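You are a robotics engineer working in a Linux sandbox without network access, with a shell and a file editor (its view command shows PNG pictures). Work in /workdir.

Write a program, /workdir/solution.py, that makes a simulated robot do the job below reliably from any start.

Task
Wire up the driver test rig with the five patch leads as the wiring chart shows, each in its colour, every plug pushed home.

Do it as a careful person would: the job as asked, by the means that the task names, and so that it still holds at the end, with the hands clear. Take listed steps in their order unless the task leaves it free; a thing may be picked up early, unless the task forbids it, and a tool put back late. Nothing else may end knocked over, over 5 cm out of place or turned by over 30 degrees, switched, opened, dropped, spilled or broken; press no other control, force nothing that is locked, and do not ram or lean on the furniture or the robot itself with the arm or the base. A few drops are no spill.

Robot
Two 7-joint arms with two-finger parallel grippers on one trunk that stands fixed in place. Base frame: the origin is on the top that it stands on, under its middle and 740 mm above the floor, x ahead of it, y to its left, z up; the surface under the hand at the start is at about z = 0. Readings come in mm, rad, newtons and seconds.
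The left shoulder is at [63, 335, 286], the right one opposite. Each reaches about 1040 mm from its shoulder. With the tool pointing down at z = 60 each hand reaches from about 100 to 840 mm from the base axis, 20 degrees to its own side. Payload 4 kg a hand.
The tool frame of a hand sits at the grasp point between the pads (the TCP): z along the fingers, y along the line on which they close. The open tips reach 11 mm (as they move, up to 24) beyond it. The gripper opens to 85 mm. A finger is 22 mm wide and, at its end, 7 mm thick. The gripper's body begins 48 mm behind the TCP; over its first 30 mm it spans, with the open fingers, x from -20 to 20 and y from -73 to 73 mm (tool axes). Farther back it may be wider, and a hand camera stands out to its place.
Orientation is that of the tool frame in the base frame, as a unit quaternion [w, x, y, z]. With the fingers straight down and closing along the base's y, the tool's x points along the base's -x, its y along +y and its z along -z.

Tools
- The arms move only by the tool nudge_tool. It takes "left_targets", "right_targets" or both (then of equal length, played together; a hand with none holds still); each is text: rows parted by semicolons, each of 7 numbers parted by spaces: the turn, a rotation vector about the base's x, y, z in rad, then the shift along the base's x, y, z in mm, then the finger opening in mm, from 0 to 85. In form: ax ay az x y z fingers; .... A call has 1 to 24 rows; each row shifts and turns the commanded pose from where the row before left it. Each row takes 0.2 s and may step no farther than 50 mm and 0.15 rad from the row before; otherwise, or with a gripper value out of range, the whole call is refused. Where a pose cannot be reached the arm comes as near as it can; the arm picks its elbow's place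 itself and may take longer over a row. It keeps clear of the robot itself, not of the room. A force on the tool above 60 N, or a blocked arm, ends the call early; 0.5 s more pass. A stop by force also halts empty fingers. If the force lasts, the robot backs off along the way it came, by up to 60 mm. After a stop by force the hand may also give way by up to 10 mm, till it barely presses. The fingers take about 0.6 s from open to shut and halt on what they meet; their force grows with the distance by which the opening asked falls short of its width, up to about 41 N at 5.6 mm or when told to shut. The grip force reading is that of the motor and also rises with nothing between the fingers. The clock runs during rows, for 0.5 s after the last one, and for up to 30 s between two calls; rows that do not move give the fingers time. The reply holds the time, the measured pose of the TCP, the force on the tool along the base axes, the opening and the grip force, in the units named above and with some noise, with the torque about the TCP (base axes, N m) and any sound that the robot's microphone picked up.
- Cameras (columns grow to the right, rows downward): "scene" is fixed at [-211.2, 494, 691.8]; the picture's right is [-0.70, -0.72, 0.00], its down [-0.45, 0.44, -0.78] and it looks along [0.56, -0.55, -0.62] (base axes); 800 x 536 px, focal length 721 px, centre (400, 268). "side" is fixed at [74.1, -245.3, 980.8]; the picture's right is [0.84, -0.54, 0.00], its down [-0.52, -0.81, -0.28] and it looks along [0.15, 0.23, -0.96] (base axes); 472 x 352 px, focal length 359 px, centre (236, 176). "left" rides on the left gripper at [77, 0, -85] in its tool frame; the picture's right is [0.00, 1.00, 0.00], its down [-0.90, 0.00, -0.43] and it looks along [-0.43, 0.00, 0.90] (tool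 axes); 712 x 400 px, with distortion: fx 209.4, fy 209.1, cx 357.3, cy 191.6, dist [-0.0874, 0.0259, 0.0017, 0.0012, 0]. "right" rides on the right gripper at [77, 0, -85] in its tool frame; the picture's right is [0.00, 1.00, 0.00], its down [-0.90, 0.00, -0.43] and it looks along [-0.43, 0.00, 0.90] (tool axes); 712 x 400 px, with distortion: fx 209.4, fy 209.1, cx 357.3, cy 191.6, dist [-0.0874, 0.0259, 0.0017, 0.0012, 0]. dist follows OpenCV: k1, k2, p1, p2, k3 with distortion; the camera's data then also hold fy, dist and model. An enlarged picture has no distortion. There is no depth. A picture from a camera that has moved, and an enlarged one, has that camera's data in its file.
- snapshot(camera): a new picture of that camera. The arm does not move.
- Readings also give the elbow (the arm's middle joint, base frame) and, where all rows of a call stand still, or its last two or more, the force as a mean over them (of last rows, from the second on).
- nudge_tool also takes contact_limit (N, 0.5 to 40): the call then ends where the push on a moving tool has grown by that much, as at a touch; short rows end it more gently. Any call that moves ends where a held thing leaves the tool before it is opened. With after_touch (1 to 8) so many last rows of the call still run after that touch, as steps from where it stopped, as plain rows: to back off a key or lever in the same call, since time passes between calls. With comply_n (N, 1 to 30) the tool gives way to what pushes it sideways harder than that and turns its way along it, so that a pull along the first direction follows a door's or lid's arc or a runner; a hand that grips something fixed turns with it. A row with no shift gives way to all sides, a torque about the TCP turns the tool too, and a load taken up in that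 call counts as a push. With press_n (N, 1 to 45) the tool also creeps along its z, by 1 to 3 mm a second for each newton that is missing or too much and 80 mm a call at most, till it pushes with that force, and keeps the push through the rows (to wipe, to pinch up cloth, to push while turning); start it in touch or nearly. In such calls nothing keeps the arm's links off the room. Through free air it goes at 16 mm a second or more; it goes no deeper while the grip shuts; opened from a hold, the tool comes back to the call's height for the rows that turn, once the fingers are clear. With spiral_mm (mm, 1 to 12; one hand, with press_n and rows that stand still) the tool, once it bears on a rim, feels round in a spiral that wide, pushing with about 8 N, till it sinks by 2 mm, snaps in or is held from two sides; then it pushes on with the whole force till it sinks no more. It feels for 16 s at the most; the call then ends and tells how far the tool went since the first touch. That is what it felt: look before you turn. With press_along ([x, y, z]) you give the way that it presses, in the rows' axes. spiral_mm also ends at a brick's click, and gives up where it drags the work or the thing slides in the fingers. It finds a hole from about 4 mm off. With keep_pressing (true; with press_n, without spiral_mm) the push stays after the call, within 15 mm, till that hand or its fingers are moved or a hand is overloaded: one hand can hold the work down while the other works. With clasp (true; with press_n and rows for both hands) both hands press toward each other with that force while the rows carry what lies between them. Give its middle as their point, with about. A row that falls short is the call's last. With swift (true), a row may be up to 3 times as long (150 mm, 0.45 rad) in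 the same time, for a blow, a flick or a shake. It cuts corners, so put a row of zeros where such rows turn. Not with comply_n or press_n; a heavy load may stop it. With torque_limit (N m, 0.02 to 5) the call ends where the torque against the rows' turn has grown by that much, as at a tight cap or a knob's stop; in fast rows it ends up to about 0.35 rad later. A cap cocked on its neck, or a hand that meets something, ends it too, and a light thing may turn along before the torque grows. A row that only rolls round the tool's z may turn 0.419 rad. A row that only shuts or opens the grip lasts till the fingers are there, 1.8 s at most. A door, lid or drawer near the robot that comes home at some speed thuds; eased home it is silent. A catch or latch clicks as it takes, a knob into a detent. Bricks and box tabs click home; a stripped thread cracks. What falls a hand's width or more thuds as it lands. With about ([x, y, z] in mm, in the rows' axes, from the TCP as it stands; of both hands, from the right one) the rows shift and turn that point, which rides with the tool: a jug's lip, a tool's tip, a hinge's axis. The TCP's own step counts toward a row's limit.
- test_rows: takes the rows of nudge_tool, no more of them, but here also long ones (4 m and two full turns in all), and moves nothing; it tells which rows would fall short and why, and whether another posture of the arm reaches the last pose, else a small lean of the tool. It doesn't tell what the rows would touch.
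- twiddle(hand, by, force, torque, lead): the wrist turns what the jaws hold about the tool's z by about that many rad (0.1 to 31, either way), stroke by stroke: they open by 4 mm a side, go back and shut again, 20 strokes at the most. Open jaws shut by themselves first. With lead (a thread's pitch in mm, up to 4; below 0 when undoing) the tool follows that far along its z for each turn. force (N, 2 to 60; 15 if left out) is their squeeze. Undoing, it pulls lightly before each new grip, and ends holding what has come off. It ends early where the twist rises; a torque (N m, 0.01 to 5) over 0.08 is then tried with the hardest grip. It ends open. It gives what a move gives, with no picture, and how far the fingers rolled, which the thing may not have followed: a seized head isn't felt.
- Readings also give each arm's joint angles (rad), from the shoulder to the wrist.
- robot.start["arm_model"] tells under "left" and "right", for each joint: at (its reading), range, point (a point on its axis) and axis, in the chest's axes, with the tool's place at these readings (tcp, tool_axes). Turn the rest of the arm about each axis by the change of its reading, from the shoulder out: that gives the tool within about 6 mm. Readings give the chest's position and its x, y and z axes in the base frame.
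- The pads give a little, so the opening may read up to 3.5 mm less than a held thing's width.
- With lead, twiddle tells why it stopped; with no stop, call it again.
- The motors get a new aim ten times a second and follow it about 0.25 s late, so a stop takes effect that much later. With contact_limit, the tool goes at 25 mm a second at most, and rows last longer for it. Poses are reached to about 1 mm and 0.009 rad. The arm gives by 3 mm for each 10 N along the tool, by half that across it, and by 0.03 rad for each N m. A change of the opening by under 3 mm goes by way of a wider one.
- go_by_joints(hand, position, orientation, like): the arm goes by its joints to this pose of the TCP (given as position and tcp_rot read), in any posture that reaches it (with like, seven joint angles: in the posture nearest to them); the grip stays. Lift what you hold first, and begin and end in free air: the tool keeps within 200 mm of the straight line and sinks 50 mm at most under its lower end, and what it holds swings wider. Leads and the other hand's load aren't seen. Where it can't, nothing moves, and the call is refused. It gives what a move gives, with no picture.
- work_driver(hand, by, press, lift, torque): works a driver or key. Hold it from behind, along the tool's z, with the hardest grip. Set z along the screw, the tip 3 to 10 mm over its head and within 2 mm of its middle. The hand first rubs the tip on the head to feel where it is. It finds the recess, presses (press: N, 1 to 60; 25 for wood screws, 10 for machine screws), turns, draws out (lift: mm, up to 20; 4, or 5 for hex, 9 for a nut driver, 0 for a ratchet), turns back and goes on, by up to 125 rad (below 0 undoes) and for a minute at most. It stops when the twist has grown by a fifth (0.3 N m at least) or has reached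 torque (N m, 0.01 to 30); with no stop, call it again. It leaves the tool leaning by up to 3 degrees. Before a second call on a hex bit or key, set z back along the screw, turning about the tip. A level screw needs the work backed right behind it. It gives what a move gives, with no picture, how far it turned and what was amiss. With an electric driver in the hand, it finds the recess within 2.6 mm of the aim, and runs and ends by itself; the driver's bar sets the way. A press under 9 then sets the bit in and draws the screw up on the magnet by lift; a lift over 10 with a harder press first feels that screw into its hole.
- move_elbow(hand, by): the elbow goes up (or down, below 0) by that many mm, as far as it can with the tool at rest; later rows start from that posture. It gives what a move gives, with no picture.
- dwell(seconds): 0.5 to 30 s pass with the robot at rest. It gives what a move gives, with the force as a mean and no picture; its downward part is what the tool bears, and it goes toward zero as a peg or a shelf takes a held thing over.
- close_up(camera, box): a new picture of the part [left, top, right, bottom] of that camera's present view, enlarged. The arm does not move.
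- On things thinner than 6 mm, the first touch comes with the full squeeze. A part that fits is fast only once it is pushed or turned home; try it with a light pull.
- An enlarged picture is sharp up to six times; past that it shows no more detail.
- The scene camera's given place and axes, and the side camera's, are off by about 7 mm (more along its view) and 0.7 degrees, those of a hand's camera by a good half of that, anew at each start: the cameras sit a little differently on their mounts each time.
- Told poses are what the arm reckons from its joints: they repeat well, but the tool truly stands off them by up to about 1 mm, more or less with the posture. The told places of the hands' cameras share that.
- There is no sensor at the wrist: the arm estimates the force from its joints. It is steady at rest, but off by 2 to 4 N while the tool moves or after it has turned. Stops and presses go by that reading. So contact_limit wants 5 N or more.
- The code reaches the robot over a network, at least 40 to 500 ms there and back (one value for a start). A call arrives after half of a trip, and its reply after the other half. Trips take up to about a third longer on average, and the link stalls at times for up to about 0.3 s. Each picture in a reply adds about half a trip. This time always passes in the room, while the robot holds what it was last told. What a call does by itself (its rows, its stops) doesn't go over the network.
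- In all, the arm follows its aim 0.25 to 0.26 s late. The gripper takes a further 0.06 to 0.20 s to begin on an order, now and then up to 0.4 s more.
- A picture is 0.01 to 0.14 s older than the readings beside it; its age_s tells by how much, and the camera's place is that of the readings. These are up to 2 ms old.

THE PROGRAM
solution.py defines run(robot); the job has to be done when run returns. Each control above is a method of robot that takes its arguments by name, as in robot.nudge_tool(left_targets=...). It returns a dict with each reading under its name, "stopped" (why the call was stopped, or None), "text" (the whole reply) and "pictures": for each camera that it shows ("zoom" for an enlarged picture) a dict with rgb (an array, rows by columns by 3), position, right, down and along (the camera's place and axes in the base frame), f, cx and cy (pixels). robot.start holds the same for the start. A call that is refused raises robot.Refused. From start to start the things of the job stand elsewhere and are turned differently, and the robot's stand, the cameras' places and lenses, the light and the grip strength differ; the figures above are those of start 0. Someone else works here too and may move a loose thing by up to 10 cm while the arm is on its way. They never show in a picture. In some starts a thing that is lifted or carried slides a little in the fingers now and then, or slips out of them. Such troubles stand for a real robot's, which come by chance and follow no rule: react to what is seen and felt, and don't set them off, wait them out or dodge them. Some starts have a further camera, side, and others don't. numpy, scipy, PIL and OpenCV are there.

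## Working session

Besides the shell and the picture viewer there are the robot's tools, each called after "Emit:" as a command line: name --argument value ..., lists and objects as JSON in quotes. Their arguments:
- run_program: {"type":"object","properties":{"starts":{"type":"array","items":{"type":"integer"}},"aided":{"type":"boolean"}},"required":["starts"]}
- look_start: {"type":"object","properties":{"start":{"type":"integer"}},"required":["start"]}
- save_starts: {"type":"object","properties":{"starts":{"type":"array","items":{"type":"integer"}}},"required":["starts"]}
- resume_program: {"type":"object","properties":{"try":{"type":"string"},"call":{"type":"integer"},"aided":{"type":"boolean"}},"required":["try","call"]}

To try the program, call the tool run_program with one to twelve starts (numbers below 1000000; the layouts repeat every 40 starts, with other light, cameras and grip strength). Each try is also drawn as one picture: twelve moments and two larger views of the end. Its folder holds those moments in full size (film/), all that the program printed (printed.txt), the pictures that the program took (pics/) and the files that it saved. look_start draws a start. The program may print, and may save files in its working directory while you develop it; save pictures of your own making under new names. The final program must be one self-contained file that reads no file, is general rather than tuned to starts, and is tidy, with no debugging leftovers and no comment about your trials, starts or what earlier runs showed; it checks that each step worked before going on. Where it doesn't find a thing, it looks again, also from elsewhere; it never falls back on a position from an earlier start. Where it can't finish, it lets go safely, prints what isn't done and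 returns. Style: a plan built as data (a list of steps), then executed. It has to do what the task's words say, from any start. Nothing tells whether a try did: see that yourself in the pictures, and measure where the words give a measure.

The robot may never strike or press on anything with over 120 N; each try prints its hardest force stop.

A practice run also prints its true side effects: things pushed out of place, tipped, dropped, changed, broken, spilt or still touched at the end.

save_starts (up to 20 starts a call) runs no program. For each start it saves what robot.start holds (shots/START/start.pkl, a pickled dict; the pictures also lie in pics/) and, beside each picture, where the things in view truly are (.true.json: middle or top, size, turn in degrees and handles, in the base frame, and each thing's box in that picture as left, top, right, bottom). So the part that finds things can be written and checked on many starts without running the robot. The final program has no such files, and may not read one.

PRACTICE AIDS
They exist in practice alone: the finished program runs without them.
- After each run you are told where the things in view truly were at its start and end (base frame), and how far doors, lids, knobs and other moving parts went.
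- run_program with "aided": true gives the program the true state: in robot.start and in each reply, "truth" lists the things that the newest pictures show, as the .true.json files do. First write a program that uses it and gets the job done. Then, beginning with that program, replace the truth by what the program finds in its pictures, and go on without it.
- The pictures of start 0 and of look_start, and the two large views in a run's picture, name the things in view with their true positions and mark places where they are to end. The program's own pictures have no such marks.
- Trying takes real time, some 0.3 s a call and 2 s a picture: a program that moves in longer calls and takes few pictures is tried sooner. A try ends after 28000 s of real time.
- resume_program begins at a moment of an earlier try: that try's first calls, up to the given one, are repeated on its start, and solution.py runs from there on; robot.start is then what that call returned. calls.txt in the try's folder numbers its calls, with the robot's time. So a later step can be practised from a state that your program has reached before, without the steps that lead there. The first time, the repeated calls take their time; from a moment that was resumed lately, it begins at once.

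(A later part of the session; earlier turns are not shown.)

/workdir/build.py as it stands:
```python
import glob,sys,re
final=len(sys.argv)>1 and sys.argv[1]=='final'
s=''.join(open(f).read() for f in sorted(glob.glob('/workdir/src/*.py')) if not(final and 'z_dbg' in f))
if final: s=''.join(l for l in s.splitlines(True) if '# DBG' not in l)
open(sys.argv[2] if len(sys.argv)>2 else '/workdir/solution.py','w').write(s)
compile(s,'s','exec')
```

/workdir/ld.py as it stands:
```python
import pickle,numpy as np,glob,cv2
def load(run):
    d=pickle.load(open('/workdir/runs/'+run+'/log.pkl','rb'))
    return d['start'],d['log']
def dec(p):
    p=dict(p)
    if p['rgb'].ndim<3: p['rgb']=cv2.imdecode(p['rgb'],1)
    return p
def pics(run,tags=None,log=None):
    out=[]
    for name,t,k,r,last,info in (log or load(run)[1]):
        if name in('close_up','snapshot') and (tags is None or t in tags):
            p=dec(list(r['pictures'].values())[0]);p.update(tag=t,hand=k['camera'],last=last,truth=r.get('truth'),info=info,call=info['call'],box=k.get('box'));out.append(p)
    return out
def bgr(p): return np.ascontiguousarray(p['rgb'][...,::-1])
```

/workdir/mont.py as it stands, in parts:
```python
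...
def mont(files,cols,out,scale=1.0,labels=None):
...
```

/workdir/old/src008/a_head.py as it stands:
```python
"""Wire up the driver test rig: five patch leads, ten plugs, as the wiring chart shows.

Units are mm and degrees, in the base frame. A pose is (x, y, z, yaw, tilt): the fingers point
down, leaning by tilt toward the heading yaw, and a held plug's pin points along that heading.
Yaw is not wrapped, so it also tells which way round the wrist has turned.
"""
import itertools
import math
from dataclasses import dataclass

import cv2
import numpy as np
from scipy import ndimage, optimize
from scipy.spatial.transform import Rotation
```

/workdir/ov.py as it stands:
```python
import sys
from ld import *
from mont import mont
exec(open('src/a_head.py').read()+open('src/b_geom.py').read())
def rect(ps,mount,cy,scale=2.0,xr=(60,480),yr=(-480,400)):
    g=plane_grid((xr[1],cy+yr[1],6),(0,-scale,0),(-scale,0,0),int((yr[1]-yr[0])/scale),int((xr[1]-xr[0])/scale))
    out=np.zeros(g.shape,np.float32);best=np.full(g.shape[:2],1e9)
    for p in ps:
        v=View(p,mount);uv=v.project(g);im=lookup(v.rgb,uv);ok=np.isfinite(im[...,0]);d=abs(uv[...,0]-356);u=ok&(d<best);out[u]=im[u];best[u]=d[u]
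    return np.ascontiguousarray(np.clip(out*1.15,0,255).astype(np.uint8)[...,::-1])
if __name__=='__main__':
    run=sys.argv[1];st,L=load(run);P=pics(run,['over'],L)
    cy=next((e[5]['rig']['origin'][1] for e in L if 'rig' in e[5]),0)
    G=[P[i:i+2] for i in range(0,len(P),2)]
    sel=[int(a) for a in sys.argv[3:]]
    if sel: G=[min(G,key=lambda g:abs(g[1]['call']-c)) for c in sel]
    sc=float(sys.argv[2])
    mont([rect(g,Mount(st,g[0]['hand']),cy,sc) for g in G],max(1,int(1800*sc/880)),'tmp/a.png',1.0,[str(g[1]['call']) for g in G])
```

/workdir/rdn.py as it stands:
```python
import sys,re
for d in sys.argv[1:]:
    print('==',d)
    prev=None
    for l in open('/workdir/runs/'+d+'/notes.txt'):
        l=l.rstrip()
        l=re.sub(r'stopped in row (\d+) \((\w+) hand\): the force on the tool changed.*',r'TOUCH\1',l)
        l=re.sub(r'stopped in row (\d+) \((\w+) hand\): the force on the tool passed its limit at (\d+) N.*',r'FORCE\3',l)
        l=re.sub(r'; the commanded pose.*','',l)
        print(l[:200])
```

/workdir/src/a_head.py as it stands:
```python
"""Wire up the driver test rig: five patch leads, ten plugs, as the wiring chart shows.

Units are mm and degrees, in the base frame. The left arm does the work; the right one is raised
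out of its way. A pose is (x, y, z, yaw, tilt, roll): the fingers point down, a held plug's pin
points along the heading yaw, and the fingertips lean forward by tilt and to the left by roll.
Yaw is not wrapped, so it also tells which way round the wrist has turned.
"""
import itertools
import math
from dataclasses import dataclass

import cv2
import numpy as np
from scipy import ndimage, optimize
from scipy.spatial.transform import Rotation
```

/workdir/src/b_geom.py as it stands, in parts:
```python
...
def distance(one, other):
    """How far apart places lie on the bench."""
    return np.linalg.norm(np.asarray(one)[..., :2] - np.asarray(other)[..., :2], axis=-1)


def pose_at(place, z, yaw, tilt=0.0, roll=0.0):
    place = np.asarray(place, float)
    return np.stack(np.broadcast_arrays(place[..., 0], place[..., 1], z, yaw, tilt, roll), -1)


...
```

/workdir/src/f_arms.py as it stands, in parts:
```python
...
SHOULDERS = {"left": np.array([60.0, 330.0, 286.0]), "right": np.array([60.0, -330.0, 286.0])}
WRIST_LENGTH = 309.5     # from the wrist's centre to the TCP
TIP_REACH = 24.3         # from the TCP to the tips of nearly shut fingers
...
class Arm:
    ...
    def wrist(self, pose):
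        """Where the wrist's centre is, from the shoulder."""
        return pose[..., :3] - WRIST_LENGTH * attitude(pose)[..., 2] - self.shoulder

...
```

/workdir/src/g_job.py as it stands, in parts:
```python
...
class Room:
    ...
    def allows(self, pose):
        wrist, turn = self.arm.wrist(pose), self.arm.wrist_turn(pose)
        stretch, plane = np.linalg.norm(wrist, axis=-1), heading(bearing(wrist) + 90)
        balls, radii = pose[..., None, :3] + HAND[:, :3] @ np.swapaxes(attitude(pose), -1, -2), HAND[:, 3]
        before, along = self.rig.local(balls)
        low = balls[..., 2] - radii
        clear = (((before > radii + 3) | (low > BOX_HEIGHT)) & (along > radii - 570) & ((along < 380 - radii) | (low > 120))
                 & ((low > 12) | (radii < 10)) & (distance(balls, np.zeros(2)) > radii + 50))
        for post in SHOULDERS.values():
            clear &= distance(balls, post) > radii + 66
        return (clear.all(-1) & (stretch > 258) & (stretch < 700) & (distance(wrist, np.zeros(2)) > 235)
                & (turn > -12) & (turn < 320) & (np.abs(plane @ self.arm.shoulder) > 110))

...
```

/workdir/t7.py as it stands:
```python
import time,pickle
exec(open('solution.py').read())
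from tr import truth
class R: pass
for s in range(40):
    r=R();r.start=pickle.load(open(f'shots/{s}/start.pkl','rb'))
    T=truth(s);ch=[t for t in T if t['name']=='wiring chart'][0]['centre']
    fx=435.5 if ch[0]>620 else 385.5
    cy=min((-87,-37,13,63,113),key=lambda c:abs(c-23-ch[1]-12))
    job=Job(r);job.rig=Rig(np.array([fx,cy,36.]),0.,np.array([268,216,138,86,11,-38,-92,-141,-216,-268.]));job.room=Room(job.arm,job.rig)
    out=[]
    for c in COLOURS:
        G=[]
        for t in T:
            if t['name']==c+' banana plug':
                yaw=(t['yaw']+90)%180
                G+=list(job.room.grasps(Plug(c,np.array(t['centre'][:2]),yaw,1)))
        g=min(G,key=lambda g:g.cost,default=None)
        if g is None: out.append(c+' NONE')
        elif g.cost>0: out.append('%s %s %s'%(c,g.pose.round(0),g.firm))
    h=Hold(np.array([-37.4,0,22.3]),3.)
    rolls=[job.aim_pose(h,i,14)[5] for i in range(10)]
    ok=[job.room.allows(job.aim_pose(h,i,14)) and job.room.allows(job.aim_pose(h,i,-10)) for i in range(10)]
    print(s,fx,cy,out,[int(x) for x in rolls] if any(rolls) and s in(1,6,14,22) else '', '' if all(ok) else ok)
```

Emit:
run_program --starts '[0,1,6,14,22,24]' --aided true

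```text
start 0: the program crashed; ended at 0 s after 1 calls; force stops 0; side effects: none; picture: runs/009_start0/film.png
truly, at the start (base frame, mm): red patch lead middle [314.0, 196.0, 2.0]; red banana plug middle [301.0, 308.0, 6.0], turned 2.0 degrees; red banana plug middle [343.0, 309.0, 6.0], turned 2.0 degrees; yellow patch lead middle [244.0, -91.0, 2.0]; yellow banana plug middle [217.0, 21.0, 6.0], turned 3.0 degrees; yellow banana plug middle [259.0, 23.0, 6.0], turned 3.0 degrees; black patch lead middle [195.0, -325.0, 2.0]; black banana plug middle [220.0, -213.0, 6.0], turned -23.0 degrees; black banana plug middle [259.0, -229.0, 6.0], turned -23.0 degrees; blue patch lead middle [392.0, 24.0, 2.0]; blue banana plug middle [342.0, 126.0, 6.0], turned 18.0 degrees; blue banana plug middle [382.0, 139.0, 6.0], turned 18.0 degrees; green patch lead middle [359.0, -202.0, 2.0]; green banana plug middle [357.0, -87.0, 6.0], turned -9.0 degrees; green banana plug middle [399.0, -94.0, 6.0], turned -9.0 degrees; wiring chart middle [649.0, -11.0, 133.0], turned -90.0 degrees
truly, at the end (base frame, mm): red patch lead middle [314.0, 196.0, 2.0]; red banana plug middle [301.0, 308.0, 6.0], turned 2.0 degrees; red banana plug middle [343.0, 309.0, 6.0], turned 2.0 degrees; yellow patch lead middle [244.0, -91.0, 2.0]; yellow banana plug middle [217.0, 21.0, 6.0], turned 3.0 degrees; yellow banana plug middle [259.0, 23.0, 6.0], turned 3.0 degrees; black patch lead middle [195.0, -325.0, 2.0]; black banana plug middle [220.0, -213.0, 6.0], turned -23.0 degrees; black banana plug middle [259.0, -229.0, 6.0], turned -23.0 degrees; blue patch lead middle [392.0, 24.0, 2.0]; blue banana plug middle [342.0, 126.0, 6.0], turned 18.0 degrees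; blue banana plug middle [382.0, 139.0, 6.0], turned 18.0 degrees; green patch lead middle [359.0, -202.0, 2.0]; green banana plug middle [357.0, -87.0, 6.0], turned -9.0 degrees; green banana plug middle [399.0, -94.0, 6.0], turned -9.0 degrees; wiring chart middle [649.0, -11.0, 133.0], turned -90.0 degrees
Traceback (most recent call last):
  File "solution.py", line 999, in run
    job.raise_idle_arm()
    ~~~~~~~~~~~~~~~~~~^^
  File "solution.py", line 719, in raise_idle_arm
    self.idle_arm.jump(pose_at((340, -335), 560, 180))
    ~~~~~~~~~~~~~~~~~~^^^^^^^^^^^^^^^^^^^^^^^^^^^^^^^^
  File "solution.py", line 572, in jump
    raise Trouble(f"the {self.hand} arm has no way to its place: {refusal}") from None
<run_path>.Trouble: the right arm has no way to its place: it found no way there; nothing moved

start 1: the program crashed; ended at 0 s after 1 calls; force stops 0; side effects: none; picture: runs/009_start1/film.png
truly, at the start (base frame, mm): red patch lead middle [146.0, -4.0, 2.0]; red banana plug middle [133.0, 110.0, 6.0], turned -4.0 degrees; red banana plug middle [175.0, 107.0, 6.0], turned -4.0 degrees; yellow patch lead middle [176.0, -127.0, 3.0]; yellow banana plug middle [159.0, -14.0, 6.0], turned -9.0 degrees; yellow banana plug middle [204.0, -15.0, 6.0], turned -3.0 degrees; black patch lead middle [283.0, -485.0, 2.0]; black banana plug middle [332.0, -381.0, 6.0], turned -36.0 degrees; black banana plug middle [366.0, -406.0, 6.0], turned -36.0 degrees; blue patch lead middle [342.0, -43.0, 2.0]; blue banana plug middle [320.0, 41.0, 6.0], turned 18.0 degrees; blue banana plug middle [360.0, 54.0, 6.0], turned 18.0 degrees; green patch lead middle [303.0, -207.0, 2.0]; green banana plug middle [338.0, -98.0, 6.0], turned -29.0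 degrees; green banana plug middle [374.0, -117.0, 6.0], turned -28.0 degrees; wiring chart middle [649.0, -110.0, 133.0], turned -90.0 degrees
truly, at the end (base frame, mm): red patch lead middle [146.0, -4.0, 2.0]; red banana plug middle [133.0, 110.0, 6.0], turned -4.0 degrees; red banana plug middle [175.0, 107.0, 6.0], turned -4.0 degrees; yellow patch lead middle [176.0, -127.0, 3.0]; yellow banana plug middle [159.0, -14.0, 6.0], turned -9.0 degrees; yellow banana plug middle [204.0, -15.0, 6.0], turned -3.0 degrees; black patch lead middle [283.0, -485.0, 2.0]; black banana plug middle [332.0, -381.0, 6.0], turned -36.0 degrees; black banana plug middle [366.0, -406.0, 6.0], turned -36.0 degrees; blue patch lead middle [342.0, -43.0, 2.0]; blue banana plug middle [320.0, 41.0, 6.0], turned 18.0 degrees; blue banana plug middle [360.0, 54.0, 6.0], turned 18.0 degrees; green patch lead middle [303.0, -207.0, 2.0]; green banana plug middle [338.0, -98.0, 6.0], turned -29.0 degrees; green banana plug middle [374.0, -117.0, 6.0], turned -28.0 degrees; wiring chart middle [649.0, -110.0, 133.0], turned -90.0 degrees
Traceback (most recent call last):
  File "solution.py", line 999, in run
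    job.raise_idle_arm()
    ~~~~~~~~~~~~~~~~~~^^
  File "solution.py", line 719, in raise_idle_arm
    self.idle_arm.jump(pose_at((340, -335), 560, 180))
    ~~~~~~~~~~~~~~~~~~^^^^^^^^^^^^^^^^^^^^^^^^^^^^^^^^
  File "solution.py", line 572, in jump
    raise Trouble(f"the {self.hand} arm has no way to its place: {refusal}") from None
<run_path>.Trouble: the right arm has no way to its place: it found no way there; nothing moved

start 6: the program crashed; ended at 0 s after 1 calls; force stops 0; side effects: none; picture: runs/009_start6/film.png
truly, at the start (base frame, mm): red patch lead middle [166.0, 77.0, 2.0]; red banana plug middle [96.0, 170.0, 6.0], turned 8.0 degrees; red banana plug middle [138.0, 176.0, 6.0], turned 8.0 degrees; yellow patch lead middle [154.0, -101.0, 2.0]; yellow banana plug middle [164.0, 13.0, 6.0], turned -15.0 degrees; yellow banana plug middle [204.0, 2.0, 6.0], turned -15.0 degrees; black patch lead middle [205.0, -329.0, 2.0]; black banana plug middle [153.0, -226.0, 6.0], turned 16.0 degrees; black banana plug middle [194.0, -215.0, 6.0], turned 16.0 degrees; blue patch lead middle [255.0, 53.0, 2.0]; blue banana plug middle [268.0, 168.0, 6.0], turned -22.0 degrees; blue banana plug middle [307.0, 153.0, 6.0], turned -22.0 degrees; green patch lead middle [267.0, -170.0, 2.0]; green banana plug middle [269.0, -56.0, 6.0], turned -11.0 degrees; green banana plug middle [310.0, -64.0, 6.0], turned -11.0 degrees; wiring chart middle [599.0, -60.0, 133.0], turned -90.0 degrees
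truly, at the end (base frame, mm): red patch lead middle [166.0, 77.0, 2.0]; red banana plug middle [96.0, 170.0, 6.0], turned 8.0 degrees; red banana plug middle [138.0, 176.0, 6.0], turned 8.0 degrees; yellow patch lead middle [154.0, -101.0, 2.0]; yellow banana plug middle [164.0, 13.0, 6.0], turned -15.0 degrees; yellow banana plug middle [204.0, 2.0, 6.0], turned -15.0 degrees; black patch lead middle [205.0, -329.0, 2.0]; black banana plug middle [153.0, -226.0, 6.0], turned 16.0 degrees; black banana plug middle [194.0, -215.0, 6.0], turned 16.0 degrees; blue patch lead middle [255.0, 53.0, 2.0]; blue banana plug middle [268.0, 168.0, 6.0], turned -22.0 degrees; blue banana plug middle [307.0, 153.0, 6.0], turned -22.0 degrees; green patch lead middle [267.0, -170.0, 2.0]; green banana plug middle [269.0, -56.0, 6.0], turned -11.0 degrees; green banana plug middle [310.0, -64.0, 6.0], turned -11.0 degrees; wiring chart middle [599.0, -60.0, 133.0], turned -90.0 degrees
Traceback (most recent call last):
  File "solution.py", line 999, in run
    job.raise_idle_arm()
    ~~~~~~~~~~~~~~~~~~^^
  File "solution.py", line 719, in raise_idle_arm
    self.idle_arm.jump(pose_at((340, -335), 560, 180))
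    ~~~~~~~~~~~~~~~~~~^^^^^^^^^^^^^^^^^^^^^^^^^^^^^^^^
  File "solution.py", line 572, in jump
    raise Trouble(f"the {self.hand} arm has no way to its place: {refusal}") from None
<run_path>.Trouble: the right arm has no way to its place: it found no way there; nothing moved

start 14: the program crashed; ended at 0 s after 1 calls; force stops 0; side effects: none; picture: runs/009_start14/film.png
truly, at the start (base frame, mm): red patch lead middle [218.0, 266.0, 2.0]; red banana plug middle [170.0, 370.0, 6.0], turned 14.0 degrees; red banana plug middle [211.0, 381.0, 6.0], turned 14.0 degrees; yellow patch lead middle [182.0, 96.0, 2.0]; yellow banana plug middle [124.0, 195.0, 6.0], turned 20.0 degrees; yellow banana plug middle [164.0, 209.0, 6.0], turned 20.0 degrees; black patch lead middle [298.0, -184.0, 2.0]; black banana plug middle [282.0, -70.0, 6.0], turned -3.0 degrees; black banana plug middle [324.0, -72.0, 6.0], turned -3.0 degrees; blue patch lead middle [298.0, 186.0, 2.0]; blue banana plug middle [261.0, 294.0, 6.0], turned 8.0 degrees; blue banana plug middle [303.0, 300.0, 6.0], turned 8.0 degrees; green patch lead middle [246.0, -88.0, 2.0]; green banana plug middle [234.0, 26.0, 6.0], turned -5.0 degrees; green banana plug middle [276.0, 23.0, 6.0], turned -4.0 degrees; wiring chart middle [599.0, 90.0, 133.0], turned -90.0 degrees
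truly, at the end (base frame, mm): red patch lead middle [218.0, 266.0, 2.0]; red banana plug middle [170.0, 370.0, 6.0], turned 14.0 degrees; red banana plug middle [211.0, 381.0, 6.0], turned 14.0 degrees; yellow patch lead middle [182.0, 96.0, 2.0]; yellow banana plug middle [124.0, 195.0, 6.0], turned 20.0 degrees; yellow banana plug middle [164.0, 209.0, 6.0], turned 20.0 degrees; black patch lead middle [298.0, -184.0, 2.0]; black banana plug middle [282.0, -70.0, 6.0], turned -3.0 degrees; black banana plug middle [324.0, -72.0, 6.0], turned -3.0 degrees; blue patch lead middle [298.0, 186.0, 2.0]; blue banana plug middle [261.0, 294.0, 6.0], turned 8.0 degrees; blue banana plug middle [303.0, 300.0, 6.0], turned 8.0 degrees; green patch lead middle [246.0, -88.0, 2.0]; green banana plug middle [234.0, 26.0, 6.0], turned -5.0 degrees; green banana plug middle [276.0, 23.0, 6.0], turned -4.0 degrees; wiring chart middle [599.0, 90.0, 133.0], turned -90.0 degrees
Traceback (most recent call last):
  File "solution.py", line 999, in run
    job.raise_idle_arm()
    ~~~~~~~~~~~~~~~~~~^^
  File "solution.py", line 719, in raise_idle_arm
    self.idle_arm.jump(pose_at((340, -335), 560, 180))
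    ~~~~~~~~~~~~~~~~~~^^^^^^^^^^^^^^^^^^^^^^^^^^^^^^^^
  File "solution.py", line 572, in jump
    raise Trouble(f"the {self.hand} arm has no way to its place: {refusal}") from None
<run_path>.Trouble: the right arm has no way to its place: it found no way there; nothing moved

start 22: the program crashed; ended at 0 s after 1 calls; force stops 0; side effects: none; picture: runs/009_start22/film.png
truly, at the start (base frame, mm): red patch lead middle [144.0, 161.0, 2.0]; red banana plug middle [122.0, 273.0, 6.0], turned 0.0 degrees; red banana plug middle [164.0, 273.0, 6.0], turned 0.0 degrees; yellow patch lead middle [182.0, -10.0, 2.0]; yellow banana plug middle [193.0, 99.0, 6.0], turned -20.0 degrees; yellow banana plug middle [212.0, 100.0, 6.0], turned -6.0 degrees; black patch lead middle [211.0, -257.0, 2.0]; black banana plug middle [233.0, -145.0, 6.0], turned -22.0 degrees; black banana plug middle [272.0, -160.0, 6.0], turned -22.0 degrees; blue patch lead middle [306.0, 85.0, 2.0]; blue banana plug middle [281.0, 197.0, 6.0], turned 2.0 degrees; blue banana plug middle [323.0, 198.0, 6.0], turned 2.0 degrees; green patch lead middle [361.0, -125.0, 2.0]; green banana plug middle [348.0, -12.0, 6.0], turned -4.0 degrees; green banana plug middle [390.0, -14.0, 6.0], turned -4.0 degrees; wiring chart middle [642.0, 23.0, 133.0], turned -91.0 degrees
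truly, at the end (base frame, mm): red patch lead middle [144.0, 161.0, 2.0]; red banana plug middle [122.0, 273.0, 6.0], turned 0.0 degrees; red banana plug middle [164.0, 273.0, 6.0], turned 0.0 degrees; yellow patch lead middle [182.0, -10.0, 2.0]; yellow banana plug middle [193.0, 99.0, 6.0], turned -20.0 degrees; yellow banana plug middle [212.0, 100.0, 6.0], turned -6.0 degrees; black patch lead middle [211.0, -257.0, 2.0]; black banana plug middle [233.0, -145.0, 6.0], turned -22.0 degrees; black banana plug middle [272.0, -160.0, 6.0], turned -22.0 degrees; blue patch lead middle [306.0, 85.0, 2.0]; blue banana plug middle [281.0, 197.0, 6.0], turned 2.0 degrees; blue banana plug middle [323.0, 198.0, 6.0], turned 2.0 degrees; green patch lead middle [361.0, -125.0, 2.0]; green banana plug middle [348.0, -12.0, 6.0], turned -4.0 degrees; green banana plug middle [390.0, -14.0, 6.0], turned -4.0 degrees; wiring chart middle [642.0, 23.0, 133.0], turned -91.0 degrees
Traceback (most recent call last):
  File "solution.py", line 999, in run
    job.raise_idle_arm()
    ~~~~~~~~~~~~~~~~~~^^
  File "solution.py", line 719, in raise_idle_arm
    self.idle_arm.jump(pose_at((340, -335), 560, 180))
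    ~~~~~~~~~~~~~~~~~~^^^^^^^^^^^^^^^^^^^^^^^^^^^^^^^^
  File "solution.py", line 572, in jump
    raise Trouble(f"the {self.hand} arm has no way to its place: {refusal}") from None
<run_path>.Trouble: the right arm has no way to its place: it found no way there; nothing moved

start 24: the program crashed; ended at 0 s after 1 calls; force stops 0; side effects: none; picture: runs/009_start24/film.png
truly, at the start (base frame, mm): red patch lead middle [385.0, 206.0, 2.0]; red banana plug middle [331.0, 307.0, 6.0], turned 18.0 degrees; red banana plug middle [371.0, 319.0, 6.0], turned 18.0 degrees; yellow patch lead middle [226.0, -94.0, 2.0]; yellow banana plug middle [154.0, -22.0, 6.0], turned 33.0 degrees; yellow banana plug middle [189.0, 1.0, 6.0], turned 33.0 degrees; black patch lead middle [215.0, -271.0, 2.0]; black banana plug middle [228.0, -157.0, 6.0], turned -17.0 degrees; black banana plug middle [268.0, -170.0, 6.0], turned -17.0 degrees; blue patch lead middle [294.0, 80.0, 2.0]; blue banana plug middle [295.0, 195.0, 6.0], turned -11.0 degrees; blue banana plug middle [336.0, 186.0, 6.0], turned -11.0 degrees; green patch lead middle [267.0, -188.0, 3.0]; green banana plug middle [306.0, -80.0, 6.0], turned -30.0 degrees; green banana plug middle [342.0, -101.0, 6.0], turned -30.0 degrees; wiring chart middle [649.0, -10.0, 133.0], turned -90.0 degrees
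truly, at the end (base frame, mm): red patch lead middle [385.0, 206.0, 2.0]; red banana plug middle [331.0, 307.0, 6.0], turned 18.0 degrees; red banana plug middle [371.0, 319.0, 6.0], turned 18.0 degrees; yellow patch lead middle [226.0, -94.0, 2.0]; yellow banana plug middle [154.0, -22.0, 6.0], turned 33.0 degrees; yellow banana plug middle [189.0, 1.0, 6.0], turned 33.0 degrees; black patch lead middle [215.0, -271.0, 2.0]; black banana plug middle [228.0, -157.0, 6.0], turned -17.0 degrees; black banana plug middle [268.0, -170.0, 6.0], turned -17.0 degrees; blue patch lead middle [294.0, 80.0, 2.0]; blue banana plug middle [295.0, 195.0, 6.0], turned -11.0 degrees; blue banana plug middle [336.0, 186.0, 6.0], turned -11.0 degrees; green patch lead middle [267.0, -188.0, 3.0]; green banana plug middle [306.0, -80.0, 6.0], turned -30.0 degrees; green banana plug middle [342.0, -101.0, 6.0], turned -30.0 degrees; wiring chart middle [649.0, -10.0, 133.0], turned -90.0 degrees
Traceback (most recent call last):
  File "solution.py", line 999, in run
    job.raise_idle_arm()
    ~~~~~~~~~~~~~~~~~~^^
  File "solution.py", line 719, in raise_idle_arm
    self.idle_arm.jump(pose_at((340, -335), 560, 180))
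    ~~~~~~~~~~~~~~~~~~^^^^^^^^^^^^^^^^^^^^^^^^^^^^^^^^
  File "solution.py", line 572, in jump
    raise Trouble(f"the {self.hand} arm has no way to its place: {refusal}") from None
<run_path>.Trouble: the right arm has no way to its place: it found no way there; nothing moved
```

```bash
cd /workdir && python3 - <<'EOF'
p='src/g_job.py';s=open(p).read()
s=s.replace("pose_at((340, -335), 560, 180))","pose_at((520, -335), 620, 180, -60))")
s=s.replace("""        return (clear.all(-1) & (stretch > 258) & (stretch < 700) & (distance(wrist, np.zeros(2)) > 235)
""","""        over_shoulder = np.hypot(distance(wrist, np.zeros(2)) - 30, wrist[..., 2] - UPPER_ARM) < FOREARM
        return (clear.all(-1) & (stretch > 258) & (stretch < 700) & (distance(wrist, np.zeros(2)) > 235) & ~over_shoulder
""")
open(p,'w').write(s)
p='src/f_arms.py';s=open(p).read()
s=s.replace("WRIST_LENGTH = 309.5 ","UPPER_ARM, FOREARM = 421.0, 314.0\nWRIST_LENGTH = 309.5 ")
open(p,'w').write(s)
EOF
python3 build.py; python3 t7.py | grep -c NONE; python3 t7.py | grep -E "^(2|4|14|22|25|35) "
```

```text
0
2 435.5 13 ['red [132. 265.  27.  95.  36.   0.] False', 'black [ 329. -288.   28.   72.    3.   -8.] True']  
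4 435.5 13 ['red [217. 316.  27. 102.  36.   0.] False', 'blue [350. 214.  28. 104.   3.  -8.] True']  
14 385.5 113 ['red [219. 361.  29. 104.  36.   8.] False', 'yellow [129. 181.  28. 110.  22.   0.] False', 'blue [305. 288.  27.  98.  12.   0.] True']  
22 435.5 63 ['red [122. 254.  27.  90.  36.   0.] False']  
25 435.5 13 ['red [233. 350.  31.  76.  36.  15.] False']  
35 385.5 -37 ['red [151. 258.  28. 109.  30.   0.] False', 'blue [276. 224.  27.  81.  12.   0.] True']  
```

Emit:
run_program --starts '[0,14]' --aided true

```text
start 0: the program ran to its end; ended at 512 s after 242 calls; force stops 0; side effects: none; picture: runs/010_start0/film.png
truly, at the start (base frame, mm): red patch lead middle [314.0, 196.0, 2.0]; red banana plug middle [301.0, 308.0, 6.0], turned 2.0 degrees; red banana plug middle [343.0, 309.0, 6.0], turned 2.0 degrees; yellow patch lead middle [244.0, -91.0, 2.0]; yellow banana plug middle [217.0, 21.0, 6.0], turned 3.0 degrees; yellow banana plug middle [259.0, 23.0, 6.0], turned 3.0 degrees; black patch lead middle [195.0, -325.0, 2.0]; black banana plug middle [220.0, -213.0, 6.0], turned -23.0 degrees; black banana plug middle [259.0, -229.0, 6.0], turned -23.0 degrees; blue patch lead middle [392.0, 24.0, 2.0]; blue banana plug middle [342.0, 126.0, 6.0], turned 18.0 degrees; blue banana plug middle [382.0, 139.0, 6.0], turned 18.0 degrees; green patch lead middle [359.0, -202.0, 2.0]; green banana plug middle [357.0, -87.0, 6.0], turned -9.0 degrees; green banana plug middle [399.0, -94.0, 6.0], turned -9.0 degrees; wiring chart middle [649.0, -11.0, 133.0], turned -90.0 degrees
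truly, at the end (base frame, mm): red patch lead middle [334.0, 192.0, 19.0]; red banana plug middle [422.0, 151.0, 36.0], turned -90.0 degrees; red banana plug middle [422.0, 281.0, 36.0], turned -89.0 degrees; yellow patch lead middle [345.0, 135.0, 18.0]; yellow banana plug middle [422.0, 24.0, 36.0], turned -90.0 degrees; yellow banana plug middle [422.0, 229.0, 36.0], turned -89.0 degrees; black patch lead middle [326.0, 35.0, 18.0]; black banana plug middle [422.0, -25.0, 36.0], turned -90.0 degrees; black banana plug middle [422.0, 99.0, 36.0], turned -89.0 degrees; blue patch lead middle [338.0, -140.0, 17.0]; blue banana plug middle [422.0, -79.0, 36.0], turned -89.0 degrees; blue banana plug middle [422.0, -203.0, 36.0], turned -91.0 degrees; green patch lead middle [386.0, -171.0, 14.0]; green banana plug middle [423.0, -255.0, 36.0], turned -89.0 degrees; green banana plug middle [423.0, -128.0, 36.0], turned -90.0 degrees; wiring chart middle [649.0, -11.0, 133.0], turned -90.0 degrees
10 ['snap', 'snap', 'snap', 'snap', 'snap', 'snap', 'snap', 'snap', 'snap', 'snap']

start 14: the program crashed; ended at 323 s after 173 calls; force stops 0; side effects: rig red lead a is still touched; picture: runs/010_start14/film.png
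truly, at the start (base frame, mm): red patch lead middle [218.0, 266.0, 2.0]; red banana plug middle [170.0, 370.0, 6.0], turned 14.0 degrees; red banana plug middle [211.0, 381.0, 6.0], turned 14.0 degrees; yellow patch lead middle [182.0, 96.0, 2.0]; yellow banana plug middle [124.0, 195.0, 6.0], turned 20.0 degrees; yellow banana plug middle [164.0, 209.0, 6.0], turned 20.0 degrees; black patch lead middle [298.0, -184.0, 2.0]; black banana plug middle [282.0, -70.0, 6.0], turned -3.0 degrees; black banana plug middle [324.0, -72.0, 6.0], turned -3.0 degrees; blue patch lead middle [298.0, 186.0, 2.0]; blue banana plug middle [261.0, 294.0, 6.0], turned 8.0 degrees; blue banana plug middle [303.0, 300.0, 6.0], turned 8.0 degrees; green patch lead middle [246.0, -88.0, 2.0]; green banana plug middle [234.0, 26.0, 6.0], turned -5.0 degrees; green banana plug middle [276.0, 23.0, 6.0], turned -4.0 degrees; wiring chart middle [599.0, 90.0, 133.0], turned -90.0 degrees
truly, at the end (base frame, mm): red patch lead middle [182.0, -137.0, 4.0]; red banana plug middle [138.0, -38.0, 6.0], turned 3.0 degrees; red banana plug middle [165.0, -24.0, 8.0], turned -1.0 degrees; yellow patch lead middle [180.0, 95.0, 2.0]; yellow banana plug middle [124.0, 195.0, 6.0], turned 19.0 degrees; yellow banana plug middle [164.0, 209.0, 6.0], turned 19.0 degrees; black patch lead middle [265.0, 132.0, 18.0]; black banana plug middle [372.0, 199.0, 36.0], turned -90.0 degrees; black banana plug middle [372.0, 75.0, 36.0], turned -90.0 degrees; blue patch lead middle [266.0, -46.0, 17.0]; blue banana plug middle [372.0, 21.0, 36.0], turned -89.0 degrees; blue banana plug middle [373.0, -103.0, 36.0], turned -90.0 degrees; green patch lead middle [266.0, -95.0, 16.0]; green banana plug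 middle [373.0, -28.0, 36.0], turned -90.0 degrees; green banana plug middle [373.0, -155.0, 36.0], turned -90.0 degrees
Traceback (most recent call last):
  File "solution.py", line 1009, in run
    job.wire(colour)
    ~~~~~~~~^^^^^^^^
  File "solution.py", line 991, in wire
    self.move_one_plug(colour)
    ~~~~~~~~~~~~~~~~~~^^^^^^^^
  File "solution.py", line 965, in move_one_plug
    index = min(goals, key=lambda index: self.landing(colour, goals[index])[0])
  File "solution.py", line 965, in <lambda>
    index = min(goals, key=lambda index: self.landing(colour, goals[index])[0])
                                         ~~~~~~~~~~~~^^^^^^^^^^^^^^^^^^^^^^
  File "solution.py", line 825, in landing
    costs = 4 * (1 - self.room.ease(spots, bearing(spots - goal), 35, 35)) + 12 * self.top.clutter(spots, 45, colour)
                                                                                  ~~~~~~~~~~~~~~~~^^^^^^^^^^^^^^^^^^^
  File "solution.py", line 408, in clutter
    return self.at(cv2.filter2D(others, -1, annulus(0, radius, self.scale)), places)
           ~~~~~~~^^^^^^^^^^^^^^^^^^^^^^^^^^^^^^^^^^^^^^^^^^^^^^^^^^^^^^^^^^^^^^^^^^
  File "solution.py", line 403, in at
    return np.nan_to_num(lookup(layer.astype(np.float32, copy=False), (points[..., :2] - self.low) / self.scale))
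                         ~~~~~~^^^^^^^^^^^^^^^^^^^^^^^^^^^^^^^^^^^^^^^^^^^^^^^^^^^^^^^^^^^^^^^^^^^^^^^^^^^^^^^^^
  File "solution.py", line 67, in lookup
    found = cv2.remap(image, padded, None, cv2.INTER_LINEAR, borderValue=(np.nan,) * 4)
cv2.error: OpenCV(4.12.0) /io/opencv/modules/imgproc/src/imgwarp.cpp:1703: error: (-215:Assertion failed) !_map1.empty() in function 'remap'
```

```bash
cd /workdir && python3 rdn.py 010_start0 010_start14 | grep -E "==|order|above|landing|choose|TROUBLE|holding|put down|short|posture|descent" | cut -c1-170; python3 rdn.py 010_start0 | grep -E "enter|push|eased|grasp" | head -10 | cut -c1-200; python3 ov.py 010_start0 2.0 && cp tmp/a.png tmp/b.png; python3 -c "
from ld import *;from mont import mont
P=pics('010_start0',['hang'])+pics('010_start14',['hang'])
mont([bgr(p) for p in P],4,'tmp/a.png',0.56,[str(p['call']) for p in P])
for p in P: print(p['call'],p['last']['left_position'],[(t['name'][:3],t['centre'],t['yaw'],t['tilt']) for t in p['truth'] if 'plug' in t['name'] and t['centre'][2]>7 and abs(t['centre'][2]-36)>1 and t['centre'][2]<360])
"
```

```text
== 010_start0
21 t33 above {'red': set(), 'yellow': set(), 'blue': set(), 'green': set(), 'black': set()}
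21 t33 order [green blue red yellow black]
25 t39 choose green [(green [356.9 -88.7] 80.0 1.40) (green [398.3 -95.5] 79.4 1.35)]
30 t52 landing 9 [ 175.1 -166.7] 157.9 cost 0.00
47 t84 choose green [(green [ 163.4 -179.5] -142.7 1.40)]
68 t131 choose blue [(blue [342.7 124.2] 107.3 1.39) (blue [382.8 136.8] 107.3 1.35)]
73 t145 landing 6 [155.2 -6.7] 163.1 cost 0.00
90 t177 choose blue [(blue [167.2 9.2] -150.6 1.35)]
112 t230 posture [ 0.1 0.5 -1.2 1.6 0.4 1.4 1.8]
115 t234 choose red [(red [343.4 309.6] 90.6 1.36) (red [301.4 308.5] 91.8 1.26)]
120 t248 landing 0 [275.2 93.2] -121.9 cost 1.69
134 t278 posture [ 0.5 0.3 -0.6 1.6 0.1 1.3 2.1]
137 t280 choose red [(red [266.2 140.5] -96.1 1.43)]
156 t330 posture [ 0.2 0.4 -1. 1.6 0.3 1.4 1.9]
159 t334 choose yellow [(yellow [218.1 19.6] 92.7 1.43) (yellow [259.4 21.6] 92.7 1.43)]
164 t348 landing 4 [155.2 13.3] -177.4 cost 0.40
180 t378 choose yellow [(yellow [146.2 6.3] -141.8 1.35)]
199 t425 posture [ 0.2 0.4 -1. 1.6 0.2 1.4 1.9]
202 t428 choose black [(black [ 219.1 -213.8] 68.2 1.27) (black [ 258.1 -230.6] 66.1 1.24)]
207 t441 landing 5 [275.2 93.2] 134.7 cost 0.00
223 t471 choose black [(black [271.1 79.8] 106.7 1.27)]
== 010_start14
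21 t34 above {'red': set(), 'yellow': set(), 'blue': set(), 'green': set(), 'black': set()}
21 t34 order [black green blue red yellow]
25 t38 choose black [(black [324.9 -75.1] 86.7 1.28) (black [282.6 -73. ] 86.7 1.27)]
30 t50 landing 5 [165.2 11.6] -160.4 cost 0.79
46 t76 choose black [(black [127.5 38.1] 144.9 1.22)]
65 t115 posture [ 0.4 0.2 -0.6 1.7 0.1 1.3 2.1]
68 t117 choose green [(green [275.7 19.3] 83.9 1.47) (green [233.9 22.1] 85.5 1.46)]
73 t128 landing 9 [ 185.5 -108.4] 163.3 cost 0.00
89 t155 choose green [(green [ 164. -139.] 127.3 1.43)]
106 t191 posture [ 0.3 0.3 -0.7 1.7 0.1 1.3 2.1]
109 t194 choose blue [(blue [260.5 294.2] 98.2 1.38) (blue [302.2 299.7] 98.2 1.37)]
114 t206 landing 8 [145.4 -48.5] 164.4 cost 0.01
130 t233 choose blue [(blue [144.4 -67.7] 137.3 1.41)]
149 t271 posture [ 0.2 0.3 -0.8 1.7 0.1 1.3 2.1]
152 t274 choose red [(red [169. 370.7] 104.5 1.37) (red [210. 380.8] 104.5 1.35)]
157 t286 landing 0 [145.4 -48.5] -125.0 cost 1.74
161 t294 put down [169.7 -43.1 29.1 106.7 36. 0. ]
168 t311 choose red [(red [138.8 -41.2] 93.3 1.42) (red [165.3 -26.9] 112.7 1.38)]
30 t52 grasp (green [356.3 -87.8] 81.2 1.49) [354.9 -97.3 25.8 81.2 3. 0. ] 24 cost 0.09 gap 11.2 [-0.2 -0.3 0.2 0.2 0.1 -0.3]
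38 t68 enter 9 rise 0 roll 0.00 depth 8.19 [-1.8 0.9 1.7]
39 t71 push 14 depth 16.3 [-12.6 5.9 5.1] snap False
41 t74 eased 16.2 [ 2.4 -1.3 -0.6]
53 t102 grasp (green [ 164.2 -181.3] -142.1 1.50) [ 171.8 -175.4 25.8 217.9 3. 0. ] 24 cost 0.11 gap 11.2 [ 0.3 0.3 -0.2 0.3 0.3 0.1]
60 t119 enter 7 rise 0 roll 0.00 depth 6.66 [-3.6 0.9 0.1]
61 t122 push 14 depth 17.8 [-10.4 1.6 3.1] snap False
62 t123 eased 17.8 [-1. -0.1 -0.4]
73 t145 grasp (blue [341.4 123.8] 107.6 1.49) [344.4 114.7 25.8 107.6 3. 0. ] 24 cost 0.00 gap 11.2 [ 0.3 0.4 0.1 0.1 -0.1 -0. ]
81 t163 enter 6 rise 0 roll 0.00 depth 7.43 [-2.4 3. 1.2]
32 [235.7, -166.5, 399.1] [('gre', [196.0, -184.0, 34.0], 38.0, 7)]
75 [215.5, -6.6, 399.3] [('blu', [187.0, 7.0, 34.0], 35.0, 8)]
122 [335.3, 92.5, 399.2] [('red', [291.0, 149.0, 40.0], 1.0, 6)]
166 [215.5, 13.1, 400.0] [('yel', [102.0, -1.0, 43.0], 30.0, 8)]
209 [335.5, 93.8, 400.5] []
32 [225.3, 12.8, 399.1] [('bla', [93.0, 52.0, 46.0], 23.0, 13)]
75 [244.6, -108.6, 400.3] [('gre', [159.0, -170.0, 42.0], 22.0, 11)]
116 [205.7, -48.8, 400.9] [('blu', [122.0, -82.0, 41.0], 27.0, 5)]
160 [204.5, -47.7, 400.1] [('red', [168.0, 6.0, 55.0], -7.0, 11)]
```

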